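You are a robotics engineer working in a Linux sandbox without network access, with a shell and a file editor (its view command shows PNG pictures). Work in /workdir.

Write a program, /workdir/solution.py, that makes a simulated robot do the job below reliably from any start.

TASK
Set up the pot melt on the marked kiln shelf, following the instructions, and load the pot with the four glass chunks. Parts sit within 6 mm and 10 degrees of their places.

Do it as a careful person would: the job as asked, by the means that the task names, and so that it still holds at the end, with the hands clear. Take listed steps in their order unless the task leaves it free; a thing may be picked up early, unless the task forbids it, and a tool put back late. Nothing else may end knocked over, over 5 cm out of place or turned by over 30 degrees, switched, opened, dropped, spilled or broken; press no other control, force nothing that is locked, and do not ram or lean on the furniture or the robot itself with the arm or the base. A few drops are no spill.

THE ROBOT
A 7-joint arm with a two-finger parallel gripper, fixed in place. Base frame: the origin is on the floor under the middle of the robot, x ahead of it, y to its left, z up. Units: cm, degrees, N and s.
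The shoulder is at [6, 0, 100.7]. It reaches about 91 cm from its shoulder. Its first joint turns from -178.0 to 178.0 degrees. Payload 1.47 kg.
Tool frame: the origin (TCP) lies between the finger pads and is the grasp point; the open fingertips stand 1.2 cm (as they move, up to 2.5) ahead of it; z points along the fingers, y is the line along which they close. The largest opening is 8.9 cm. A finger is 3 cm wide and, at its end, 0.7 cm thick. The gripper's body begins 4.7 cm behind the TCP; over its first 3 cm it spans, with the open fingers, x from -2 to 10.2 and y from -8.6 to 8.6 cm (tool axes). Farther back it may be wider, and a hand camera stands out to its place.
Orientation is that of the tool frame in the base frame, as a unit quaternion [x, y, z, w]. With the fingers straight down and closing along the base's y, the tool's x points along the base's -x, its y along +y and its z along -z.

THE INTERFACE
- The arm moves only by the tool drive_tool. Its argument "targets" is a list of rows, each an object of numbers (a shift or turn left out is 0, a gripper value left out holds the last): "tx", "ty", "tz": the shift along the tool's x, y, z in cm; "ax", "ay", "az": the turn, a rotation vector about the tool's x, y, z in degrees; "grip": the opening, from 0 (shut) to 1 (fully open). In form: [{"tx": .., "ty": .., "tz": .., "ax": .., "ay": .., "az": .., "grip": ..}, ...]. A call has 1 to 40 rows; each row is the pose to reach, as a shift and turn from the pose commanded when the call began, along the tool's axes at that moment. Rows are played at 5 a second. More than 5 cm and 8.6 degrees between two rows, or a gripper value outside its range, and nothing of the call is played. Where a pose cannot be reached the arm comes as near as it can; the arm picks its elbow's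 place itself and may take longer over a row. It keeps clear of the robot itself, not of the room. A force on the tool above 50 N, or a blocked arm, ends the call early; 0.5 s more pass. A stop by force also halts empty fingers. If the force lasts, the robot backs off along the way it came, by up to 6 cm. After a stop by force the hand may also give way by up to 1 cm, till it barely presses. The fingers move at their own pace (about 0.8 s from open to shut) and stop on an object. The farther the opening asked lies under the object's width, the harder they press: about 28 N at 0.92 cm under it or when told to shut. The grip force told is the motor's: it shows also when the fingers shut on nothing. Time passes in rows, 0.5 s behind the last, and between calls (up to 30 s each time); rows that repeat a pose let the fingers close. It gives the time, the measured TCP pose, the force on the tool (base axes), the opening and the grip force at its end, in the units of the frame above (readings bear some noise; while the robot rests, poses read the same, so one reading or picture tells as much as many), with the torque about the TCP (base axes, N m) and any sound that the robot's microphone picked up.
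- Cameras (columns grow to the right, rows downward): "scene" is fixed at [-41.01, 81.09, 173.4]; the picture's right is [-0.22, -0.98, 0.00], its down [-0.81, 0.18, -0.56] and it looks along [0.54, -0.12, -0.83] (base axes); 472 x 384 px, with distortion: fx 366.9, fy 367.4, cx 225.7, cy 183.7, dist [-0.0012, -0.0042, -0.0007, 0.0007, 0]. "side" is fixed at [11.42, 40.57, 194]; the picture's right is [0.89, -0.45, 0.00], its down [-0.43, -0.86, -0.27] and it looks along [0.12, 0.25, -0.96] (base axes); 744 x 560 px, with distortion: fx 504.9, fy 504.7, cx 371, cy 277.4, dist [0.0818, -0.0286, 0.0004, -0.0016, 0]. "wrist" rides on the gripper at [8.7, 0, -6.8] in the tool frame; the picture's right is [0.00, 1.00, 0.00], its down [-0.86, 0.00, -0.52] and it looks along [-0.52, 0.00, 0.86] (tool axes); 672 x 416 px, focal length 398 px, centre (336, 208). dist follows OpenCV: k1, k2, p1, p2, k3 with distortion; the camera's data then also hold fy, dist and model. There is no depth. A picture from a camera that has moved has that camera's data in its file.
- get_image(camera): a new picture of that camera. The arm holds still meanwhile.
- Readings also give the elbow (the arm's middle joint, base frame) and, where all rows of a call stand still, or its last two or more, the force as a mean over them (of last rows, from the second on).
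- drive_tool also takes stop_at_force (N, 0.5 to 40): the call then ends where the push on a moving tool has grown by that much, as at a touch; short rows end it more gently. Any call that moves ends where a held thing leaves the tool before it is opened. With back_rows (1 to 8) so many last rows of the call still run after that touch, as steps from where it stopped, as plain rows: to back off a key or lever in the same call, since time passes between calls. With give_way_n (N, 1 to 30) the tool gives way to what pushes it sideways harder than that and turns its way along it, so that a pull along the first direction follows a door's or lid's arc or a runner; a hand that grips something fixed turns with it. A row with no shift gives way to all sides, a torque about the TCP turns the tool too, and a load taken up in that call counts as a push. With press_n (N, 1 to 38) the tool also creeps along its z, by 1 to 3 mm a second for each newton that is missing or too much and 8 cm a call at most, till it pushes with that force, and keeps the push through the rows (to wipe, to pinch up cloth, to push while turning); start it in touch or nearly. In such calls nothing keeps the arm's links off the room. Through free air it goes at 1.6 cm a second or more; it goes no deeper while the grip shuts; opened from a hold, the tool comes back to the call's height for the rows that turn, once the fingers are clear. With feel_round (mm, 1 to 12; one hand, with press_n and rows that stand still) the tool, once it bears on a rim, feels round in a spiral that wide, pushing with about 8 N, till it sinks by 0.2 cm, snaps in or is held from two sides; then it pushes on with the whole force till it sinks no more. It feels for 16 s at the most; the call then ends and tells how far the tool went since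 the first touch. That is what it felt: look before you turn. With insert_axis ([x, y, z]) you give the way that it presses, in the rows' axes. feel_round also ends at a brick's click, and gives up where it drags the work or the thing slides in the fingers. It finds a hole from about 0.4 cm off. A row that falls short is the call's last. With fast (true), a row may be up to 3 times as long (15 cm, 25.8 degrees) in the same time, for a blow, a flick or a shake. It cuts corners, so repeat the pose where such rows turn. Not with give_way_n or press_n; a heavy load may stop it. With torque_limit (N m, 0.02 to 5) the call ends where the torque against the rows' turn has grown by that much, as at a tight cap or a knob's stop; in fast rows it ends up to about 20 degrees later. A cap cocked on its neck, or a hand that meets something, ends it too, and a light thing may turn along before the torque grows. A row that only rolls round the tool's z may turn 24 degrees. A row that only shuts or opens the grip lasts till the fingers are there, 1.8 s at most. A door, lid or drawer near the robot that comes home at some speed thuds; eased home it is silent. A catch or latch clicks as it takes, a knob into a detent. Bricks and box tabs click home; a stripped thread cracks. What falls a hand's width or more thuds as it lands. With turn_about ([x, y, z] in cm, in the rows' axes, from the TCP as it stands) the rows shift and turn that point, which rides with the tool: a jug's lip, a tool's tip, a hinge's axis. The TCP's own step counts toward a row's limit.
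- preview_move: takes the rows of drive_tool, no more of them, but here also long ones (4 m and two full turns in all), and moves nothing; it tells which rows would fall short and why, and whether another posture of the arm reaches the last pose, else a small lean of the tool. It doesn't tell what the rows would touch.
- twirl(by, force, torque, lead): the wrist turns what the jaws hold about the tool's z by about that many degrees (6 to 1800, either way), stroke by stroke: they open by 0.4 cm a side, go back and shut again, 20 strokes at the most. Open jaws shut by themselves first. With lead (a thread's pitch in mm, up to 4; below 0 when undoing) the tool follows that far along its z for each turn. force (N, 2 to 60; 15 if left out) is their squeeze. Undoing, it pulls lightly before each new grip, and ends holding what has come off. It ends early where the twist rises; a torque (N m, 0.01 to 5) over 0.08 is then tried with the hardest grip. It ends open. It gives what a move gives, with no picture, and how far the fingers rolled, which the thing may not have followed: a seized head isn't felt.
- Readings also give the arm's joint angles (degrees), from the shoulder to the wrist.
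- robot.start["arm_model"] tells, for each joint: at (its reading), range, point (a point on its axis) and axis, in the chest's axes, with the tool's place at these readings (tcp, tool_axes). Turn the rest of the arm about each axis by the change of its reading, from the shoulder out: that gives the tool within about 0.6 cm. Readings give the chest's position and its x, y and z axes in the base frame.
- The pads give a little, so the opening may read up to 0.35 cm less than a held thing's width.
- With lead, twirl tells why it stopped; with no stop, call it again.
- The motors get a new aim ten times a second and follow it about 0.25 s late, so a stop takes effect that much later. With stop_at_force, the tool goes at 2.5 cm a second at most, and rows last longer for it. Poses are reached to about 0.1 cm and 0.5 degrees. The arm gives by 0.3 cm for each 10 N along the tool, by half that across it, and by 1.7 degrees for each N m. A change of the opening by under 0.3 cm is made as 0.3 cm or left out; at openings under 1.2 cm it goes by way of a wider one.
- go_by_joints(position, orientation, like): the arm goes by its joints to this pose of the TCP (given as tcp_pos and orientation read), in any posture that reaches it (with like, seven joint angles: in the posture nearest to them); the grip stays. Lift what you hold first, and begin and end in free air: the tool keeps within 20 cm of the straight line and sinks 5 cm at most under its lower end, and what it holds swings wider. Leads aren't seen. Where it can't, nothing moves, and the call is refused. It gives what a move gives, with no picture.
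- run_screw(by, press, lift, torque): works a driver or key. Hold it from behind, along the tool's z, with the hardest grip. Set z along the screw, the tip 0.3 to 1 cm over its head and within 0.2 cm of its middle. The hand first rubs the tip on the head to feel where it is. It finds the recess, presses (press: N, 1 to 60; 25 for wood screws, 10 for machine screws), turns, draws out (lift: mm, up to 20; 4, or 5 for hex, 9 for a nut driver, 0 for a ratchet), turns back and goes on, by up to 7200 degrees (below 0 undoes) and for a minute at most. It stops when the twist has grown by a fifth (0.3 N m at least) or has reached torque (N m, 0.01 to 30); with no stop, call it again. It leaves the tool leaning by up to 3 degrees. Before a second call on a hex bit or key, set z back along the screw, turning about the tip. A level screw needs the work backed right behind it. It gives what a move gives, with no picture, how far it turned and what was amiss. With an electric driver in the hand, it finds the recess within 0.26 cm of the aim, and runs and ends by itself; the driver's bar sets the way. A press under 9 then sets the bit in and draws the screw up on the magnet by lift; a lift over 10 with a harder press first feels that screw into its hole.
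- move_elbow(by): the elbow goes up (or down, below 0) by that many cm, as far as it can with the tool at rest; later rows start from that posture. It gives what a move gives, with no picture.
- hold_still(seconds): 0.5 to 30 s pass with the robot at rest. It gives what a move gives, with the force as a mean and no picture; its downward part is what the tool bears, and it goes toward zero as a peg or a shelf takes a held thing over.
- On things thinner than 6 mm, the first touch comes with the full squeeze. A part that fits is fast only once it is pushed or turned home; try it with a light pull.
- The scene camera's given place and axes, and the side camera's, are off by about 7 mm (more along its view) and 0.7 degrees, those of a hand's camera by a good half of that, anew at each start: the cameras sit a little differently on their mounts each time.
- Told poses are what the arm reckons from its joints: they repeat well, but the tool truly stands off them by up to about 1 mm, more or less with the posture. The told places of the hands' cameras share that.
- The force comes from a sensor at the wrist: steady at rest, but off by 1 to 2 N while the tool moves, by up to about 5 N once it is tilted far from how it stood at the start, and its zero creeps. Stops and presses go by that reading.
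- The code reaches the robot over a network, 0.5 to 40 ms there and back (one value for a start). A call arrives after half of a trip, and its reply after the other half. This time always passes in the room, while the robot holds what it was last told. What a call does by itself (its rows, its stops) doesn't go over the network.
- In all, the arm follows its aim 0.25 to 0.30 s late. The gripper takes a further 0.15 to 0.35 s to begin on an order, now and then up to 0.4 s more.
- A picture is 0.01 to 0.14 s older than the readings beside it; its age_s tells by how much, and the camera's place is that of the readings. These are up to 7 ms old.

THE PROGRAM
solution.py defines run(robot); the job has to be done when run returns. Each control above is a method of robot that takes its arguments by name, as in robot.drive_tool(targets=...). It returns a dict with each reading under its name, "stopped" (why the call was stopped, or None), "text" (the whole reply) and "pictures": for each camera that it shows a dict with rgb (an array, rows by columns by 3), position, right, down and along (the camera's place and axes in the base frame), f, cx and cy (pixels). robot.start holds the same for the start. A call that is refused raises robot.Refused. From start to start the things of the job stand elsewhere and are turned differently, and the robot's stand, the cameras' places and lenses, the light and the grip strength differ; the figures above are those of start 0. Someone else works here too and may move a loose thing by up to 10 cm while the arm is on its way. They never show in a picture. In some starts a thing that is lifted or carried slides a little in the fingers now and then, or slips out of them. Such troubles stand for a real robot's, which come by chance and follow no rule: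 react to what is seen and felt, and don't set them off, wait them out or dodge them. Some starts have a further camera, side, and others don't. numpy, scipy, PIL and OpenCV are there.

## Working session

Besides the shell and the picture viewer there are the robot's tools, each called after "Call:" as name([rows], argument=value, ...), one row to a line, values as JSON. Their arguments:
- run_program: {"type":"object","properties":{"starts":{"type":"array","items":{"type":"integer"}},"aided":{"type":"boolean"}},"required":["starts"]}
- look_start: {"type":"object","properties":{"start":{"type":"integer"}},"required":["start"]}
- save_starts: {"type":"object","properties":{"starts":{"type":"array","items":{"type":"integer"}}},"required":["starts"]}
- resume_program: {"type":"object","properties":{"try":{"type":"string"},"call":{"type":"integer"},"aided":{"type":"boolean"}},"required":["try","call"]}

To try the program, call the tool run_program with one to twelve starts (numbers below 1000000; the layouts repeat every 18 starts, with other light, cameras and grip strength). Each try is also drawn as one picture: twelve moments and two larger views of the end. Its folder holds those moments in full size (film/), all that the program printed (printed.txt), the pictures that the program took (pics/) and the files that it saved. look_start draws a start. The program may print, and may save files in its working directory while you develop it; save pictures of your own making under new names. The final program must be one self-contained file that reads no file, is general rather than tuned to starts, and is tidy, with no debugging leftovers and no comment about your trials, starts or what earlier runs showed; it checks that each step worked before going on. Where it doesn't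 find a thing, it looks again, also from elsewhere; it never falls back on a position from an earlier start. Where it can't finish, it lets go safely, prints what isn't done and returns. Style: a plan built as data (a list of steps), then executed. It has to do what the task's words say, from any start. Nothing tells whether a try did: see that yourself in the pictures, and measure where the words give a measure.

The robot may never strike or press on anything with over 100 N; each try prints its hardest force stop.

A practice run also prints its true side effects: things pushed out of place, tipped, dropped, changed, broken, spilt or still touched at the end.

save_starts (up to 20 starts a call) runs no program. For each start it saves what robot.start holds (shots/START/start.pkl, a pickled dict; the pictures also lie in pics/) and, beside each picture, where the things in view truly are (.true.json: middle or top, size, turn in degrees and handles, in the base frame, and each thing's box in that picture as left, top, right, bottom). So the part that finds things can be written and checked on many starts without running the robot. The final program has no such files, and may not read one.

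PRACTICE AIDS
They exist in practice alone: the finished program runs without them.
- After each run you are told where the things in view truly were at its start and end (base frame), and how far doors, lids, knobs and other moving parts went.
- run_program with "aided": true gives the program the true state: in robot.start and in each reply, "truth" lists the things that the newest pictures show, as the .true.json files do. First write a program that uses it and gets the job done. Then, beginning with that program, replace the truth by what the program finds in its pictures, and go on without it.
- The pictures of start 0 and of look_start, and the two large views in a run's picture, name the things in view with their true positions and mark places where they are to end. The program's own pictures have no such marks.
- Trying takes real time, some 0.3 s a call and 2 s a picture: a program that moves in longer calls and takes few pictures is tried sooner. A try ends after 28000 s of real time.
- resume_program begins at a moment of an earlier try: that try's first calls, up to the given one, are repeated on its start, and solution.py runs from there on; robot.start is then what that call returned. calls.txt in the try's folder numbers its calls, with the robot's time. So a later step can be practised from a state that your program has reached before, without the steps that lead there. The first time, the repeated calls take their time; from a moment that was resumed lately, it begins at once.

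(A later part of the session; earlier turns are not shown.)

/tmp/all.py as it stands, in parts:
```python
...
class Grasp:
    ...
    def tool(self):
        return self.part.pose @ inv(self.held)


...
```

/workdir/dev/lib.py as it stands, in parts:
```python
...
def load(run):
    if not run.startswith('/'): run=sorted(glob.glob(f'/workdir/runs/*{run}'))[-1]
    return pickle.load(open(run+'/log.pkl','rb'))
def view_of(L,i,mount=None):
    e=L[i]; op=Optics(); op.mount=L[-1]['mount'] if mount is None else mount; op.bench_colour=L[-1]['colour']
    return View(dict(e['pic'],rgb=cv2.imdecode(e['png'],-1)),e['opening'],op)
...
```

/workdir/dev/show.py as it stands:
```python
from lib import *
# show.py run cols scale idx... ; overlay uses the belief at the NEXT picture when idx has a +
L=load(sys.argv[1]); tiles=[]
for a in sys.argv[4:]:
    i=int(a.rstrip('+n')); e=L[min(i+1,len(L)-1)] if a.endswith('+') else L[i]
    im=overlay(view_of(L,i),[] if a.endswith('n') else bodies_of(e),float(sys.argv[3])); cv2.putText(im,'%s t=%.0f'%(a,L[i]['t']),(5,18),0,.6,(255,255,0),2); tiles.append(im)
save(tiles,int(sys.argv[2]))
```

Call:
run_program(starts=[1,2,3,4], aided=true)

```text
start 1: the program ran to its end; ended at 281 s after 169 calls; force stops 0; side effects: none; picture: runs/008_start1/film.png
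truly, at the start (base frame, cm): marked kiln shelf middle [55.7, 33.5, 69.2], turned -41.0 degrees; steel ring middle [32.2, 37.0, 69.6], turned 26.0 degrees; notched kiln post middle [32.1, 55.7, 71.0], turned -11.0 degrees; notched kiln post middle [38.6, 48.1, 71.0], turned -22.0 degrees; notched kiln post middle [27.8, 47.1, 71.0], turned -64.0 degrees; notched kiln post middle [23.1, 43.2, 71.0], turned -50.0 degrees; ceramic bar middle [47.7, 18.2, 69.1], turned -63.0 degrees; ceramic bar middle [67.6, 26.5, 69.1], turned 39.0 degrees; clay melt pot middle [78.0, 14.0, 71.3], turned -77.0 degrees; blue glass chunk middle [72.2, 4.9, 69.5], turned -31.0 degrees; white glass chunk middle [64.6, 0.3, 69.4], turned -12.0 degrees; green glass chunk middle [65.7, 15.9, 69.5], turned -15.0 degrees; yellow glass chunk middle [60.3, 11.7, 69.5], turned -133.0 degrees; program dial middle [7.0, 73.9, 87.8], turned to 0.0 degrees (shut 0.0, open 240.0)
truly, at the end (base frame, cm): marked kiln shelf middle [55.7, 33.5, 69.2], turned -41.0 degrees; steel ring middle [55.7, 33.4, 71.0], turned 15.0 degrees; notched kiln post middle [59.2, 26.5, 72.4], turned -41.0 degrees; notched kiln post middle [52.2, 40.3, 72.4], turned -41.0 degrees; notched kiln post middle [62.9, 30.9, 72.4], turned -41.0 degrees; notched kiln post middle [48.3, 36.0, 72.4], turned -41.0 degrees; ceramic bar middle [47.8, 18.1, 69.1], turned -61.0 degrees; ceramic bar middle [67.6, 26.5, 69.1], turned 39.0 degrees; clay melt pot middle [78.0, 14.0, 71.3], turned -77.0 degrees; blue glass chunk middle [72.2, 4.9, 69.5], turned -31.0 degrees; white glass chunk middle [64.6, 0.3, 69.4], turned -12.0 degrees; green glass chunk middle [65.7, 15.9, 69.5], turned -15.0 degrees; yellow glass chunk middle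 [60.3, 11.7, 69.5], turned -133.0 degrees; glass kiln plug middle [53.0, 52.7, 79.5], turned -45.0 degrees
truly, parts that move: program dial turns from 0 (shut) to 240 (open) degrees: 0 at the start, 0 to 0 on the way, 0 at the end; kiln power switch turns from 0 (shut) to 24 (open) degrees: 0 at the start, 0 to 0 on the way, 0 at the end
a bar in the far notches: a move was stopped: stopped in row 6: the held thing left the tool; the commanded pose is now the measured one
time 280.9 calls 115 pics 49 cpu 51

start 2: the program ran to its end; ended at 444 s after 270 calls; force stops 0; side effects: melt pot is still touched; picture: runs/008_start2/film.png
truly, at the start (base frame, cm): marked kiln shelf middle [46.6, 48.2, 69.2], turned -60.0 degrees; steel ring middle [9.2, 77.3, 69.6], turned 39.0 degrees; notched kiln post middle [34.7, 59.3, 71.0], turned -76.0 degrees; notched kiln post middle [17.7, 56.5, 71.0], turned -19.0 degrees; notched kiln post middle [27.4, 63.2, 71.0], turned -59.0 degrees; notched kiln post middle [26.1, 56.9, 71.0], turned -54.0 degrees; ceramic bar middle [61.8, 38.9, 69.1], turned 49.0 degrees; ceramic bar middle [63.1, 33.4, 69.1], turned 51.0 degrees; clay melt pot middle [70.1, 20.2, 71.3], turned 51.0 degrees; blue glass chunk middle [51.0, 23.8, 69.5], turned -69.0 degrees; white glass chunk middle [61.0, 15.8, 69.4], turned -64.0 degrees; green glass chunk middle [66.4, 29.3, 69.5], turned -25.0 degrees; yellow glass chunk middle [43.4, 29.6, 69.5], turned -16.0 degrees
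truly, at the end (base frame, cm): marked kiln shelf middle [46.6, 48.2, 69.2], turned -60.0 degrees; steel ring middle [46.6, 48.1, 71.0], turned 26.0 degrees; notched kiln post middle [40.5, 53.0, 72.4], turned -60.0 degrees; notched kiln post middle [52.6, 43.3, 72.4], turned -61.0 degrees; notched kiln post middle [47.6, 40.4, 72.4], turned -61.0 degrees; notched kiln post middle [45.6, 55.8, 72.4], turned -61.0 degrees; ceramic bar middle [44.1, 46.7, 74.7], turned 120.0 degrees; ceramic bar middle [49.1, 49.5, 74.7], turned 119.0 degrees; clay melt pot middle [59.3, 24.4, 78.9], turned 50.0 degrees; blue glass chunk middle [51.0, 23.8, 69.5], turned -69.0 degrees; white glass chunk middle [61.0, 15.8, 69.4], turned -64.0 degrees; green glass chunk middle [66.4, 29.3, 69.5], turned -25.0 degrees; yellow glass chunk middle [43.4, 29.6, 69.5], turned -16.0 degrees; leaflet middle [79.0, 58.1, 81.8], turned -54.0 degrees; glass kiln plug middle [45.9, 66.8, 79.5], turned -45.0 degrees
truly, parts that move: program dial turns from 0 (shut) to 240 (open) degrees: 0 at the start, 0 to 0 on the way, 0 at the end; kiln stop button slides from 0 (shut) to 3 (open) mm: -0 at the start, -0 to -0 on the way, -0 at the end; kiln power switch turns from 0 (shut) to 24 (open) degrees: 0 at the start, 0 to 0 on the way, 0 at the end
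the pot on the bars: the jaws did not shut on the pot
A pot is not where it was; looking for it.
A white chunk is not where it was; looking for it.
the pot on the bars: the jaws did not shut on the pot
A pot is not where it was; looking for it.
the pot on the bars: the jaws did not shut on the pot
time 443.8 calls 179 pics 82 cpu 60

start 3: the program ran to its end; ended at 408 s after 260 calls; force stops 0; side effects: melt pot is still touched; picture: runs/008_start3/film.png
truly, at the start (base frame, cm): marked kiln shelf middle [52.5, 50.1, 69.2], turned -42.0 degrees; steel ring middle [31.0, 55.3, 69.6], turned 15.0 degrees; notched kiln post middle [22.4, 61.9, 71.0], turned -20.0 degrees; notched kiln post middle [15.4, 70.3, 71.0], turned -64.0 degrees; notched kiln post middle [32.0, 72.3, 71.0], turned -57.0 degrees; notched kiln post middle [34.7, 67.4, 71.0], turned -33.0 degrees; ceramic bar middle [60.2, 38.4, 69.1], turned -138.0 degrees; ceramic bar middle [60.4, 32.4, 69.1], turned 52.0 degrees; clay melt pot middle [76.2, 32.2, 71.3], turned -45.0 degrees; blue glass chunk middle [62.5, 24.2, 69.5], turned -74.0 degrees; white glass chunk middle [67.1, 20.6, 69.4], turned -63.0 degrees; green glass chunk middle [65.8, 27.5, 69.5], turned -73.0 degrees; yellow glass chunk middle [72.6, 22.4, 69.5], turned 120.0 degrees
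truly, at the end (base frame, cm): marked kiln shelf middle [52.5, 50.1, 69.2], turned -42.0 degrees; steel ring middle [52.5, 50.1, 71.0], turned -28.0 degrees; notched kiln post middle [49.1, 57.1, 72.4], turned -42.0 degrees; notched kiln post middle [59.9, 47.4, 72.4], turned -42.0 degrees; notched kiln post middle [56.0, 43.1, 72.4], turned -42.0 degrees; notched kiln post middle [45.3, 52.7, 72.4], turned -42.0 degrees; ceramic bar middle [50.6, 47.9, 74.7], turned 138.0 degrees; ceramic bar middle [54.6, 52.1, 74.7], turned -42.0 degrees; clay melt pot middle [80.9, 34.4, 79.0], turned -67.0 degrees; blue glass chunk middle [62.5, 24.2, 69.5], turned -74.0 degrees; white glass chunk middle [67.1, 20.6, 69.4], turned -63.0 degrees; green glass chunk middle [65.8, 27.5, 69.5], turned -73.0 degrees; yellow glass chunk middle [72.6, 22.4, 69.5], turned 120.0 degrees; leaflet middle [78.8, 59.0, 81.8], turned -44.0 degrees; glass kiln plug middle [49.5, 70.3, 79.5], turned -45.0 degrees
truly, parts that move: kiln power switch turns from 0 (shut) to 24 (open) degrees: 0 at the start, 0 to 0 on the way, 0 at the end; program dial turns from 0 (shut) to 240 (open) degrees: 0 at the start, 0 to 0 on the way, 0 at the end; kiln stop button slides from 0 (shut) to 3 (open) mm: -0 at the start, -0 to -0 on the way, -0 at the end
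a bar in the far notches: the bar is not where it was
the pot on the bars: the jaws did not shut on the pot
A pot is not where it was; looking for it.
the pot on the bars: the jaws did not shut on the pot
A pot is not where it was; looking for it.
the pot on the bars: the jaws did not shut on the pot
time 407.9 calls 177 pics 73 cpu 58

start 4: the program ran to its end; ended at 247 s after 138 calls; force stops 0; side effects: melt post is still touched; picture: runs/008_start4/film.png
truly, at the start (base frame, cm): marked kiln shelf middle [38.4, 23.1, 69.2], turned -128.0 degrees; steel ring middle [26.1, 37.3, 69.6], turned 48.0 degrees; notched kiln post middle [12.4, 40.4, 71.0], turned -45.0 degrees; notched kiln post middle [8.0, 48.5, 71.0], turned -40.0 degrees; notched kiln post middle [21.3, 52.6, 71.0], turned -38.0 degrees; notched kiln post middle [29.8, 52.2, 71.0], turned -81.0 degrees; ceramic bar middle [55.1, 18.3, 69.1], turned 39.0 degrees; ceramic bar middle [59.6, 14.3, 69.1], turned 49.0 degrees; clay melt pot middle [68.6, 8.2, 71.3], turned -37.0 degrees; blue glass chunk middle [50.2, 0.1, 69.5], turned -41.0 degrees; white glass chunk middle [51.6, 5.3, 69.4], turned -28.0 degrees; green glass chunk middle [57.3, 5.8, 69.5], turned -41.0 degrees; yellow glass chunk middle [43.8, 7.8, 69.5], turned -34.0 degrees
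truly, at the end (base frame, cm): marked kiln shelf middle [38.4, 23.1, 69.2], turned -128.0 degrees; steel ring middle [38.4, 23.1, 71.0], turned 40.0 degrees; notched kiln post middle [45.2, 27.1, 72.4], turned -129.0 degrees; notched kiln post middle [40.6, 30.6, 74.5], turned -128.0 degrees; notched kiln post middle [36.3, 15.7, 72.4], turned -128.0 degrees; notched kiln post middle [29.8, 52.2, 71.0], turned -81.0 degrees; ceramic bar middle [55.1, 18.3, 69.1], turned 39.0 degrees; ceramic bar middle [59.6, 14.3, 69.1], turned 49.0 degrees; clay melt pot middle [68.6, 8.2, 71.3], turned -37.0 degrees; blue glass chunk middle [50.2, 0.1, 69.5], turned -41.0 degrees; white glass chunk middle [51.6, 5.3, 69.4], turned -28.0 degrees; green glass chunk middle [57.3, 5.8, 69.5], turned -41.0 degrees; yellow glass chunk middle [43.8, 7.8, 69.5], turned -34.0 degrees; glass kiln plug middle [42.4, 49.1, 79.5], turned -45.0 degrees; glass kiln cord middle [26.3, 58.6, 69.7]; leaflet middle [73.5, 43.6, 81.8], turned -38.0 degrees
truly, parts that move: kiln power switch turns from 0 (shut) to 24 (open) degrees: 0 at the start, 0 to 0 on the way, 0 at the end; program dial turns from 0 (shut) to 240 (open) degrees: 0 at the start, 0 to 0 on the way, 0 at the end; kiln stop button slides from 0 (shut) to 3 (open) mm: -0 at the start, -0 to -0 on the way, -0 at the end
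a post on the far right square: the post is not where it was
a post on the near left square: the post is not in the fingers
time 247.3 calls 91 pics 43 cpu 46
```

```bash
cd /workdir && tail -8 runs/008_start1/trace.txt; echo; tail -42 runs/008_start2/trace.txt | head -30; echo; grep -A26 "bar in the far" runs/008_start3/trace.txt | head -40; echo;  tail -26 runs/008_start4/trace.txt
```

```text
[251]   held pic 44 sc 0.50 [-0.1   0.02  5.09] (59.13 26.50 70.75 y139.0 t0.5) err [-0.05 -0.09 -0.01] a0 tilt1 open 2.6
[257]    stopped: touch [0.0, 0.0, 0.1]
[257]   release [0.04 0.03 0.02] a 0.2 z 1.42 q [ 24  40   2  97  -1  42 -22]
[263]   check pic 45 (7.23 -2.86 1.40 y179.9 t0.0) err [ 0.04  0.01 -0.04] a-0 tilt0
[267] a bar in the far notches cost 0.6 open 3.2 tilt 0 roll 84/74 spare 26.6/9.5
[273]   aim pic 47 (47.63 18.15 68.52 y117.5 t0.0) err [-0.07 -0.05  0.02] a1 tilt0 q [ 13  19   8 132  -5  30  88]
[277]   aim pic 48 (47.65 18.13 68.52 y117.6 t0.0) err [-0.05 -0.07  0.02] a1 tilt0 q [ 15  26   6 131  -7  22  89]
[281]    stopped: stopped in row 6: the held thing left the tool; the commanded pose is now the measured one [0.3, 0.0, -0.5]

[234] a post on the near right square cost 0.6 open 4.6 tilt 0 roll 39/14 spare 5.7/14.4
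[237]   aim pic 40 (27.34 63.16 68.47 y121.3 t0.0) err [-0.06 -0.04 -0.09] a0 tilt0 q [69 50  3 72 -3 59 40]
[242]   aim pic 41 (27.34 63.18 68.47 y121.2 t0.0) err [-0.06 -0.02 -0.09] a0 tilt0 q [71 56  1 72 -1 52 41]
[245]   held pic 42 sc 0.75 [0.03 0.01 5.1 ] (27.35 63.29 71.43 y121.1 t1.3) err [-0.   -0.04 -0.13] a0 tilt0 open 2.58
[251]   held pic 43 sc 0.75 [0.02 0.01 5.11] (47.66 40.41 73.85 y119.7 t0.5) err [-0.05 -0.11 -0.11] a-0 tilt1 open 2.58
[253]   held pic 44 sc 0.70 [0.04 0.01 5.11] (47.63 40.37 70.68 y119.6 t0.1) err [-0.06 -0.03 -0.08] a-0 tilt2 open 2.58
[260]    stopped: touch [0.3, -0.3, 0.2]
[260]   release [ 0.02 -0.01  0.01] a 0.2 z 1.41 q [45 39 -1 99  2 44 13]
[266]   check pic 45 (7.23 -2.92 1.40 y179.9 t0.0) err [-0.04 -0.03 -0.09] a-0 tilt0
[270] a bar in the far notches cost 0.7 open 3.2 tilt 0 roll -20/-69 spare 4.8/6.3
[274]   aim pic 47 (63.11 33.38 68.47 y51.2 t0.0) err [ 0.01 -0.02 -0.03] a0 tilt0 q [ 30  55   1  68  -1  57 -20]
[278]   aim pic 48 (63.06 33.35 68.47 y51.1 t0.0) err [-0.04 -0.05 -0.03] a0 tilt0 q [ 30  60   1  67  -1  53 -20]
[281]   held pic 49 sc 0.74 [-1.51  0.06  2.12] (63.06 33.28 72.16 y51.6 t5.1) err [-0.01 -0.08  0.66] a1 tilt0 open 1.22
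[288]   held pic 50 sc 0.83 [-1.51  0.03  2.46] (49.14 49.46 76.74 y119.6 t0.2) err [ 0.04 -0.04  0.34] a1 tilt5 open 1.22
[289]   held pic 51 sc 0.89 [-1.43  0.02  2.72] (49.02 49.56 75.10 y119.3 t3.8) err [-0.06 -0.08  0.1 ] a0 tilt5 open 1.22
[297]    stopped: touch [0.6, -0.5, 1.0]
[297]   release [ 0.06 -0.03  0.18] a 0.8 z 5.78 q [ 41  52  14  73 -13  56 -62]
[303]   check pic 52 (0.02 2.79 5.60 y179.7 t0.0) err [-0.04 -0.03 -0.03] a0 tilt0
[309] a bar in the near notches cost 0.7 open 3.2 tilt 0 roll -14/-67 spare 2.9/11.6
[313]   aim pic 54 (61.82 38.82 68.47 y49.3 t0.0) err [ 0.02 -0.08 -0.03] a0 tilt0 q [ 33  61   4  57  -4  62 -13]
[317]   aim pic 55 (61.80 38.82 68.47 y49.4 t0.0) err [-0.   -0.08 -0.03] a0 tilt0 q [ 33  66   4  58  -4  57 -12]
[320]   held pic 56 sc 0.79 [-1.55  0.06  2.11] (61.83 38.72 72.08 y49.6 t4.0) err [-0.04 -0.14  0.58] a1 tilt0 open 1.22
[327]   held pic 57 sc 0.84 [-1.47  0.03  2.37] (43.99 46.68 76.85 y119.7 t0.4) err [-0.01 -0.02  0.35] a1 tilt4 open 1.22
[328]   held pic 58 sc 0.90 [-1.48 -0.    2.73] (44.05 46.66 74.93 y118.8 t4.0) err [-0.03  0.02  0.02] a-0 tilt4 open 1.22
[334]    stopped: touch [-0.1, -0.6, 0.1]
[334]   release [-0.01  0.02  0.05] a 0.3 z 5.65 q [ 38  42  17  93 -15  47 -58]
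[340]   check pic 59 (-0.04 -2.93 5.60 y179.9 t0.0) err [-0.04 -0.01 -0.03] a-0 tilt0
[347] the pot on the bars cost 0.2 open 3.0 tilt 10 roll -56/-6 spare 4.9/9.2
[351]   aim pic 61 (70.10 20.14 68.47 y0.0 t0.0) err [-0.   -0.06 -0.03] a-0 tilt0 q [ 11  51  10  67  -3  71 -55]
[356]   aim pic 62 (70.11 20.13 68.47 y0.0 t0.0) err [ 0.01 -0.07 -0.03] a0 tilt0 q [ 11  57  10  68  -3  64 -56]

[271] a bar in the far notches cost 6.0 open 3.2 tilt 0 roll -21/89 spare 8.9/1.2
[283]   find_again bar (60.47 32.42 68.51 y52.1 t0.0) -> (65.21 36.40 68.51 y51.4 t0.0) bar pic 47
[283]   !! aim_at the bar is not where it was
[285] a bar in the far notches cost 6.1 open 3.2 tilt 8 roll -20/88 spare 4.6/1.2
[289]   aim pic 49 (65.26 36.21 68.51 y51.9 t0.0) err [-0.64 -0.99  0.01] a-0 tilt0 q [ 15  59  26  67 -25  51 -10]
[293]   aim pic 50 (65.27 36.20 68.51 y51.8 t0.0) err [-0.63 -1.    0.01] a-0 tilt0 q [ 16  64  24  66 -26  47  -9]
[297]   held pic 51 sc 0.80 [-0.64 -0.01  2.8 ] (65.88 37.00 71.58 y51.7 t0.4) err [-0.02 -0.2   0.08] a-0 tilt0 open 1.2
[303]   held pic 52 sc 0.76 [-0.6  -0.02  2.42] (54.53 52.13 77.40 y-42.0 t5.0) err [-0.04  0.1   0.4 ] a-0 tilt0 open 1.2
[305]   held pic 53 sc 0.80 [-0.59  0.01  2.86] (54.53 52.08 75.03 y-41.7 t4.8) err [-0.11  0.01  0.03] a0 tilt5 open 1.2
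[312]    stopped: touch [-0.1, 0.2, 0.4]
[312]   release [ 0.05 -0.01  0.03] a 0.5 z 5.63 q [ 48  69   4  42 -12  71  95]
[318]   check pic 54 (0.27 2.95 5.60 y0.3 t0.0) err [ 0.09 -0.05  0.01] a0 tilt0
[324] a bar in the near notches cost 3.8 open 3.2 tilt 0 roll -6/86 spare 2.9/6.9
[328]   aim pic 56 (60.25 38.42 68.51 y41.7 t0.0) err [0.05 0.02 0.01] a-0 tilt0 q [ 28  61  14  58 -14  62   0]
[332]   aim pic 57 (60.25 38.41 68.51 y41.7 t0.0) err [0.05 0.01 0.01] a-0 tilt0 q [ 28  66  14  58 -15  58   0]
[336]   held pic 58 sc 0.71 [-2.94 -0.01  3.  ] (60.27 38.44 71.23 y41.8 t2.8) err [ 0.05  0.02 -0.27] a-0 tilt0 open 1.2
[343]   held pic 59 sc 0.67 [-2.95  0.02  3.01] (50.67 47.84 77.15 y-41.8 t0.3) err [ 0.07 -0.06 -0.25] a0 tilt2 open 1.2
[344]   held pic 60 sc 0.74 [-2.93  0.02  2.85] (50.65 47.71 75.55 y-41.7 t0.8) err [ 0.06 -0.09 -0.05] a0 tilt3 open 1.2
[350]    stopped: touch [0.0, 0.2, 0.4]
[350]   release [0.07 0.05 0.23] a 0.0 z 5.83 q [43 50  1 76  1 54 85]
[357]   check pic 61 (0.11 -2.89 5.60 y0.2 t0.0) err [ 0.05 -0.07  0.01] a0 tilt0
[362] the pot on the bars cost 1.5 open 3.0 tilt 26 roll -0/5 spare 5.1/14.5
[365]   aim pic 63 (76.29 32.17 68.51 y0.0 t0.0) err [ 0.09 -0.03  0.01] a-0 tilt0 q [15 56 16 71 -2 32 -5]
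[370]   aim pic 64 (76.28 32.15 68.51 y0.1 t0.0) err [ 0.08 -0.05  0.01] a-0 tilt0 q [15 63 16 69 -2 26 -7]
[377]    SOUND {'heard': 'thud'}
[379]   find_again pot (76.28 32.15 68.51 y0.1 t0.0) -> (74.41 40.46 68.51 y0.0 t0.0) pot pic 66
[379] the pot on the bars cost 1.6 open 3.0 tilt 26 roll -4/-6 spare 2.9/14.5
[382]   aim pic 67 (74.44 40.38 68.51 y0.0 t0.0) err [ 0.04 -0.02  0.01] a0 tilt0 q [ 26  61   6  59 -22  37  10]
[387]   aim pic 68 (74.43 40.41 68.51 y0.0 t0.0) err [0.03 0.01 0.01] a-0 tilt0 q [ 27  68   4  57 -22  32  12]
[394]    SOUND {'heard': 'thud'}

[133]   aim pic 19 (12.36 40.35 68.47 y134.7 t0.0) err [-0.04 -0.05 -0.09] a-0 tilt0 q [ 62   6  18 142  -3  32 -51]
[138]   aim pic 20 (12.42 40.35 68.47 y135.0 t0.0) err [ 0.02 -0.05 -0.09] a0 tilt0 q [ 64  18  15 141 -12  22 -45]
[142]   held pic 21 sc 0.75 [-0.08 -0.02  5.18] (12.44 40.21 71.41 y135.1 t0.8) err [ 0.07 -0.1  -0.15] a0 tilt0 open 2.6
[148]   held pic 22 sc 0.66 [-0.06 -0.    5.48] (45.10 26.89 73.60 y51.1 t0.5) err [-0.01 -0.12 -0.16] a0 tilt0 open 2.6
[150]   held pic 23 sc 0.67 [-0.07  0.01  5.5 ] (45.11 26.87 70.66 y51.9 t0.6) err [-0.08 -0.21 -0.2 ] a-0 tilt1 open 2.6
[157]    stopped: touch [0.2, 0.3, 0.2]
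[157]   release [ 0.04  0.04 -0.06] a 0.3 z 1.34 q [ 41  23  -6 126   4  31 -20]
[164]   check pic 24 (-7.24 2.86 1.40 y179.2 t0.0) err [-0.07 -0.11 -0.09] a-0 tilt0
[170] a post on the far right square cost 0.7 open 4.6 tilt 0 roll 37/66 spare 23.9/38.4
[173]   aim pic 26 (8.05 48.47 68.47 y140.4 t0.0) err [ 0.05 -0.03 -0.09] a0 tilt0 q [ 60  20  28 124 -15  39  48]
[186]   find_again post (8.05 48.47 68.47 y140.4 t0.0) -> (4.61 57.70 68.47 y136.4 t0.0) post pic 30
[186]   !! aim_at the post is not where it was
[189] a post on the far right square cost 0.4 open 4.6 tilt 0 roll -69/-24 spare 17.7/38.4
[193]   aim pic 32 (21.35 52.51 68.47 y142.3 t0.0) err [ 0.05 -0.09 -0.09] a0 tilt0 q [ 64  28  11 110  -7  44 -64]
[198]   aim pic 33 (21.38 52.53 68.47 y142.7 t0.0) err [ 0.08 -0.07 -0.09] a1 tilt0 q [ 64  35  10 110 -10  36 -62]
[202]   held pic 34 sc 0.77 [ 0.   -0.02  5.24] (21.34 52.50 71.43 y142.6 t2.1) err [ 0.12 -0.15 -0.14] a-0 tilt0 open 2.6
[209]   held pic 35 sc 0.65 [-0.03  0.    5.37] (36.15 15.65 73.71 y51.7 t1.8) err [-0.1  -0.09 -0.15] a-0 tilt2 open 2.6
[211]   held pic 36 sc 0.70 [-0.01  0.    5.39] (36.19 15.61 70.62 y51.6 t1.0) err [-0.13 -0.13 -0.14] a-0 tilt0 open 2.6
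[216]    stopped: touch [0.5, 0.2, 0.0]
[216]   release [ 0.01  0.02 -0.05] a 0.1 z 1.35 q [ 36   5  -8 154   0  22 -24]
[222]   check pic 37 (7.20 2.86 1.40 y-180.0 t0.0) err [-0.1  -0.06 -0.09] a-0 tilt0
[229] a post on the near left square cost 1.0 open 4.6 tilt 0 roll 46/80 spare 14.7/26.3
[232]   aim pic 39 (4.63 57.69 68.47 y135.2 t0.0) err [ 0.03 -0.11 -0.09] a0 tilt0 q [ 76  33  18 102 -13  47  54]
[236]   aim pic 40 (4.60 57.69 68.47 y135.0 t0.0) err [ 0.   -0.11 -0.09] a-0 tilt0 q [ 78  40  15 101 -16  40  57]
[240]   held pic 41 sc 0.42 [ 0.03 -0.    4.83] (4.67 57.65 71.79 y135.0 t1.6) err [0.11 0.   1.83] a-0 tilt0 open 2.6
[247]   !! measure_held the post is not in the fingers
```

```bash
cd /workdir/dev && python3 show.py 008_start4 2 1.0 40 41n 42n 22n && cp /tmp/a.png /tmp/b.png && python3 show.py 008_start2 2 1.0 48 49n 51n 52 62 63n && python3 -c "
import cv2,numpy as np
cv2.imwrite('/tmp/a.png',np.vstack([cv2.imread('/tmp/b.png'),cv2.imread('/tmp/a.png')]))
from lib import *
L=load('008_start2'); print([e['opening'] for e in L[60:70]])
L=load('008_start4')
for i in (40,41,42): print([ (t['centre'],t['tilt']) for t in L[i]['truth'] if 'post' in t['name']], view_of(L,i).tool[:3,3])
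"
```

```text
[8.89, 2.96, 2.96, 8.89, 8.89, 8.89, 8.89, 8.89, 8.89, 8.89]
[([45.2, 27.1, 72.4], 0), ([4.6, 57.8, 71.0], 0), ([36.3, 15.7, 72.4], 0), ([29.8, 52.2, 71.0], 0)] [ 4.577 57.691 73.607]
[([45.2, 27.1, 72.4], 0), ([4.6, 57.7, 72.4], 0), ([36.3, 15.7, 72.4], 0), ([29.8, 52.2, 71.0], 0)] [ 4.62  57.628 76.617]
[([45.2, 27.1, 72.4], 0), ([40.6, 30.6, 74.5], 2), ([36.3, 15.7, 72.4], 0), ([29.8, 52.2, 71.0], 0)] [40.412 30.623 78.679]
```

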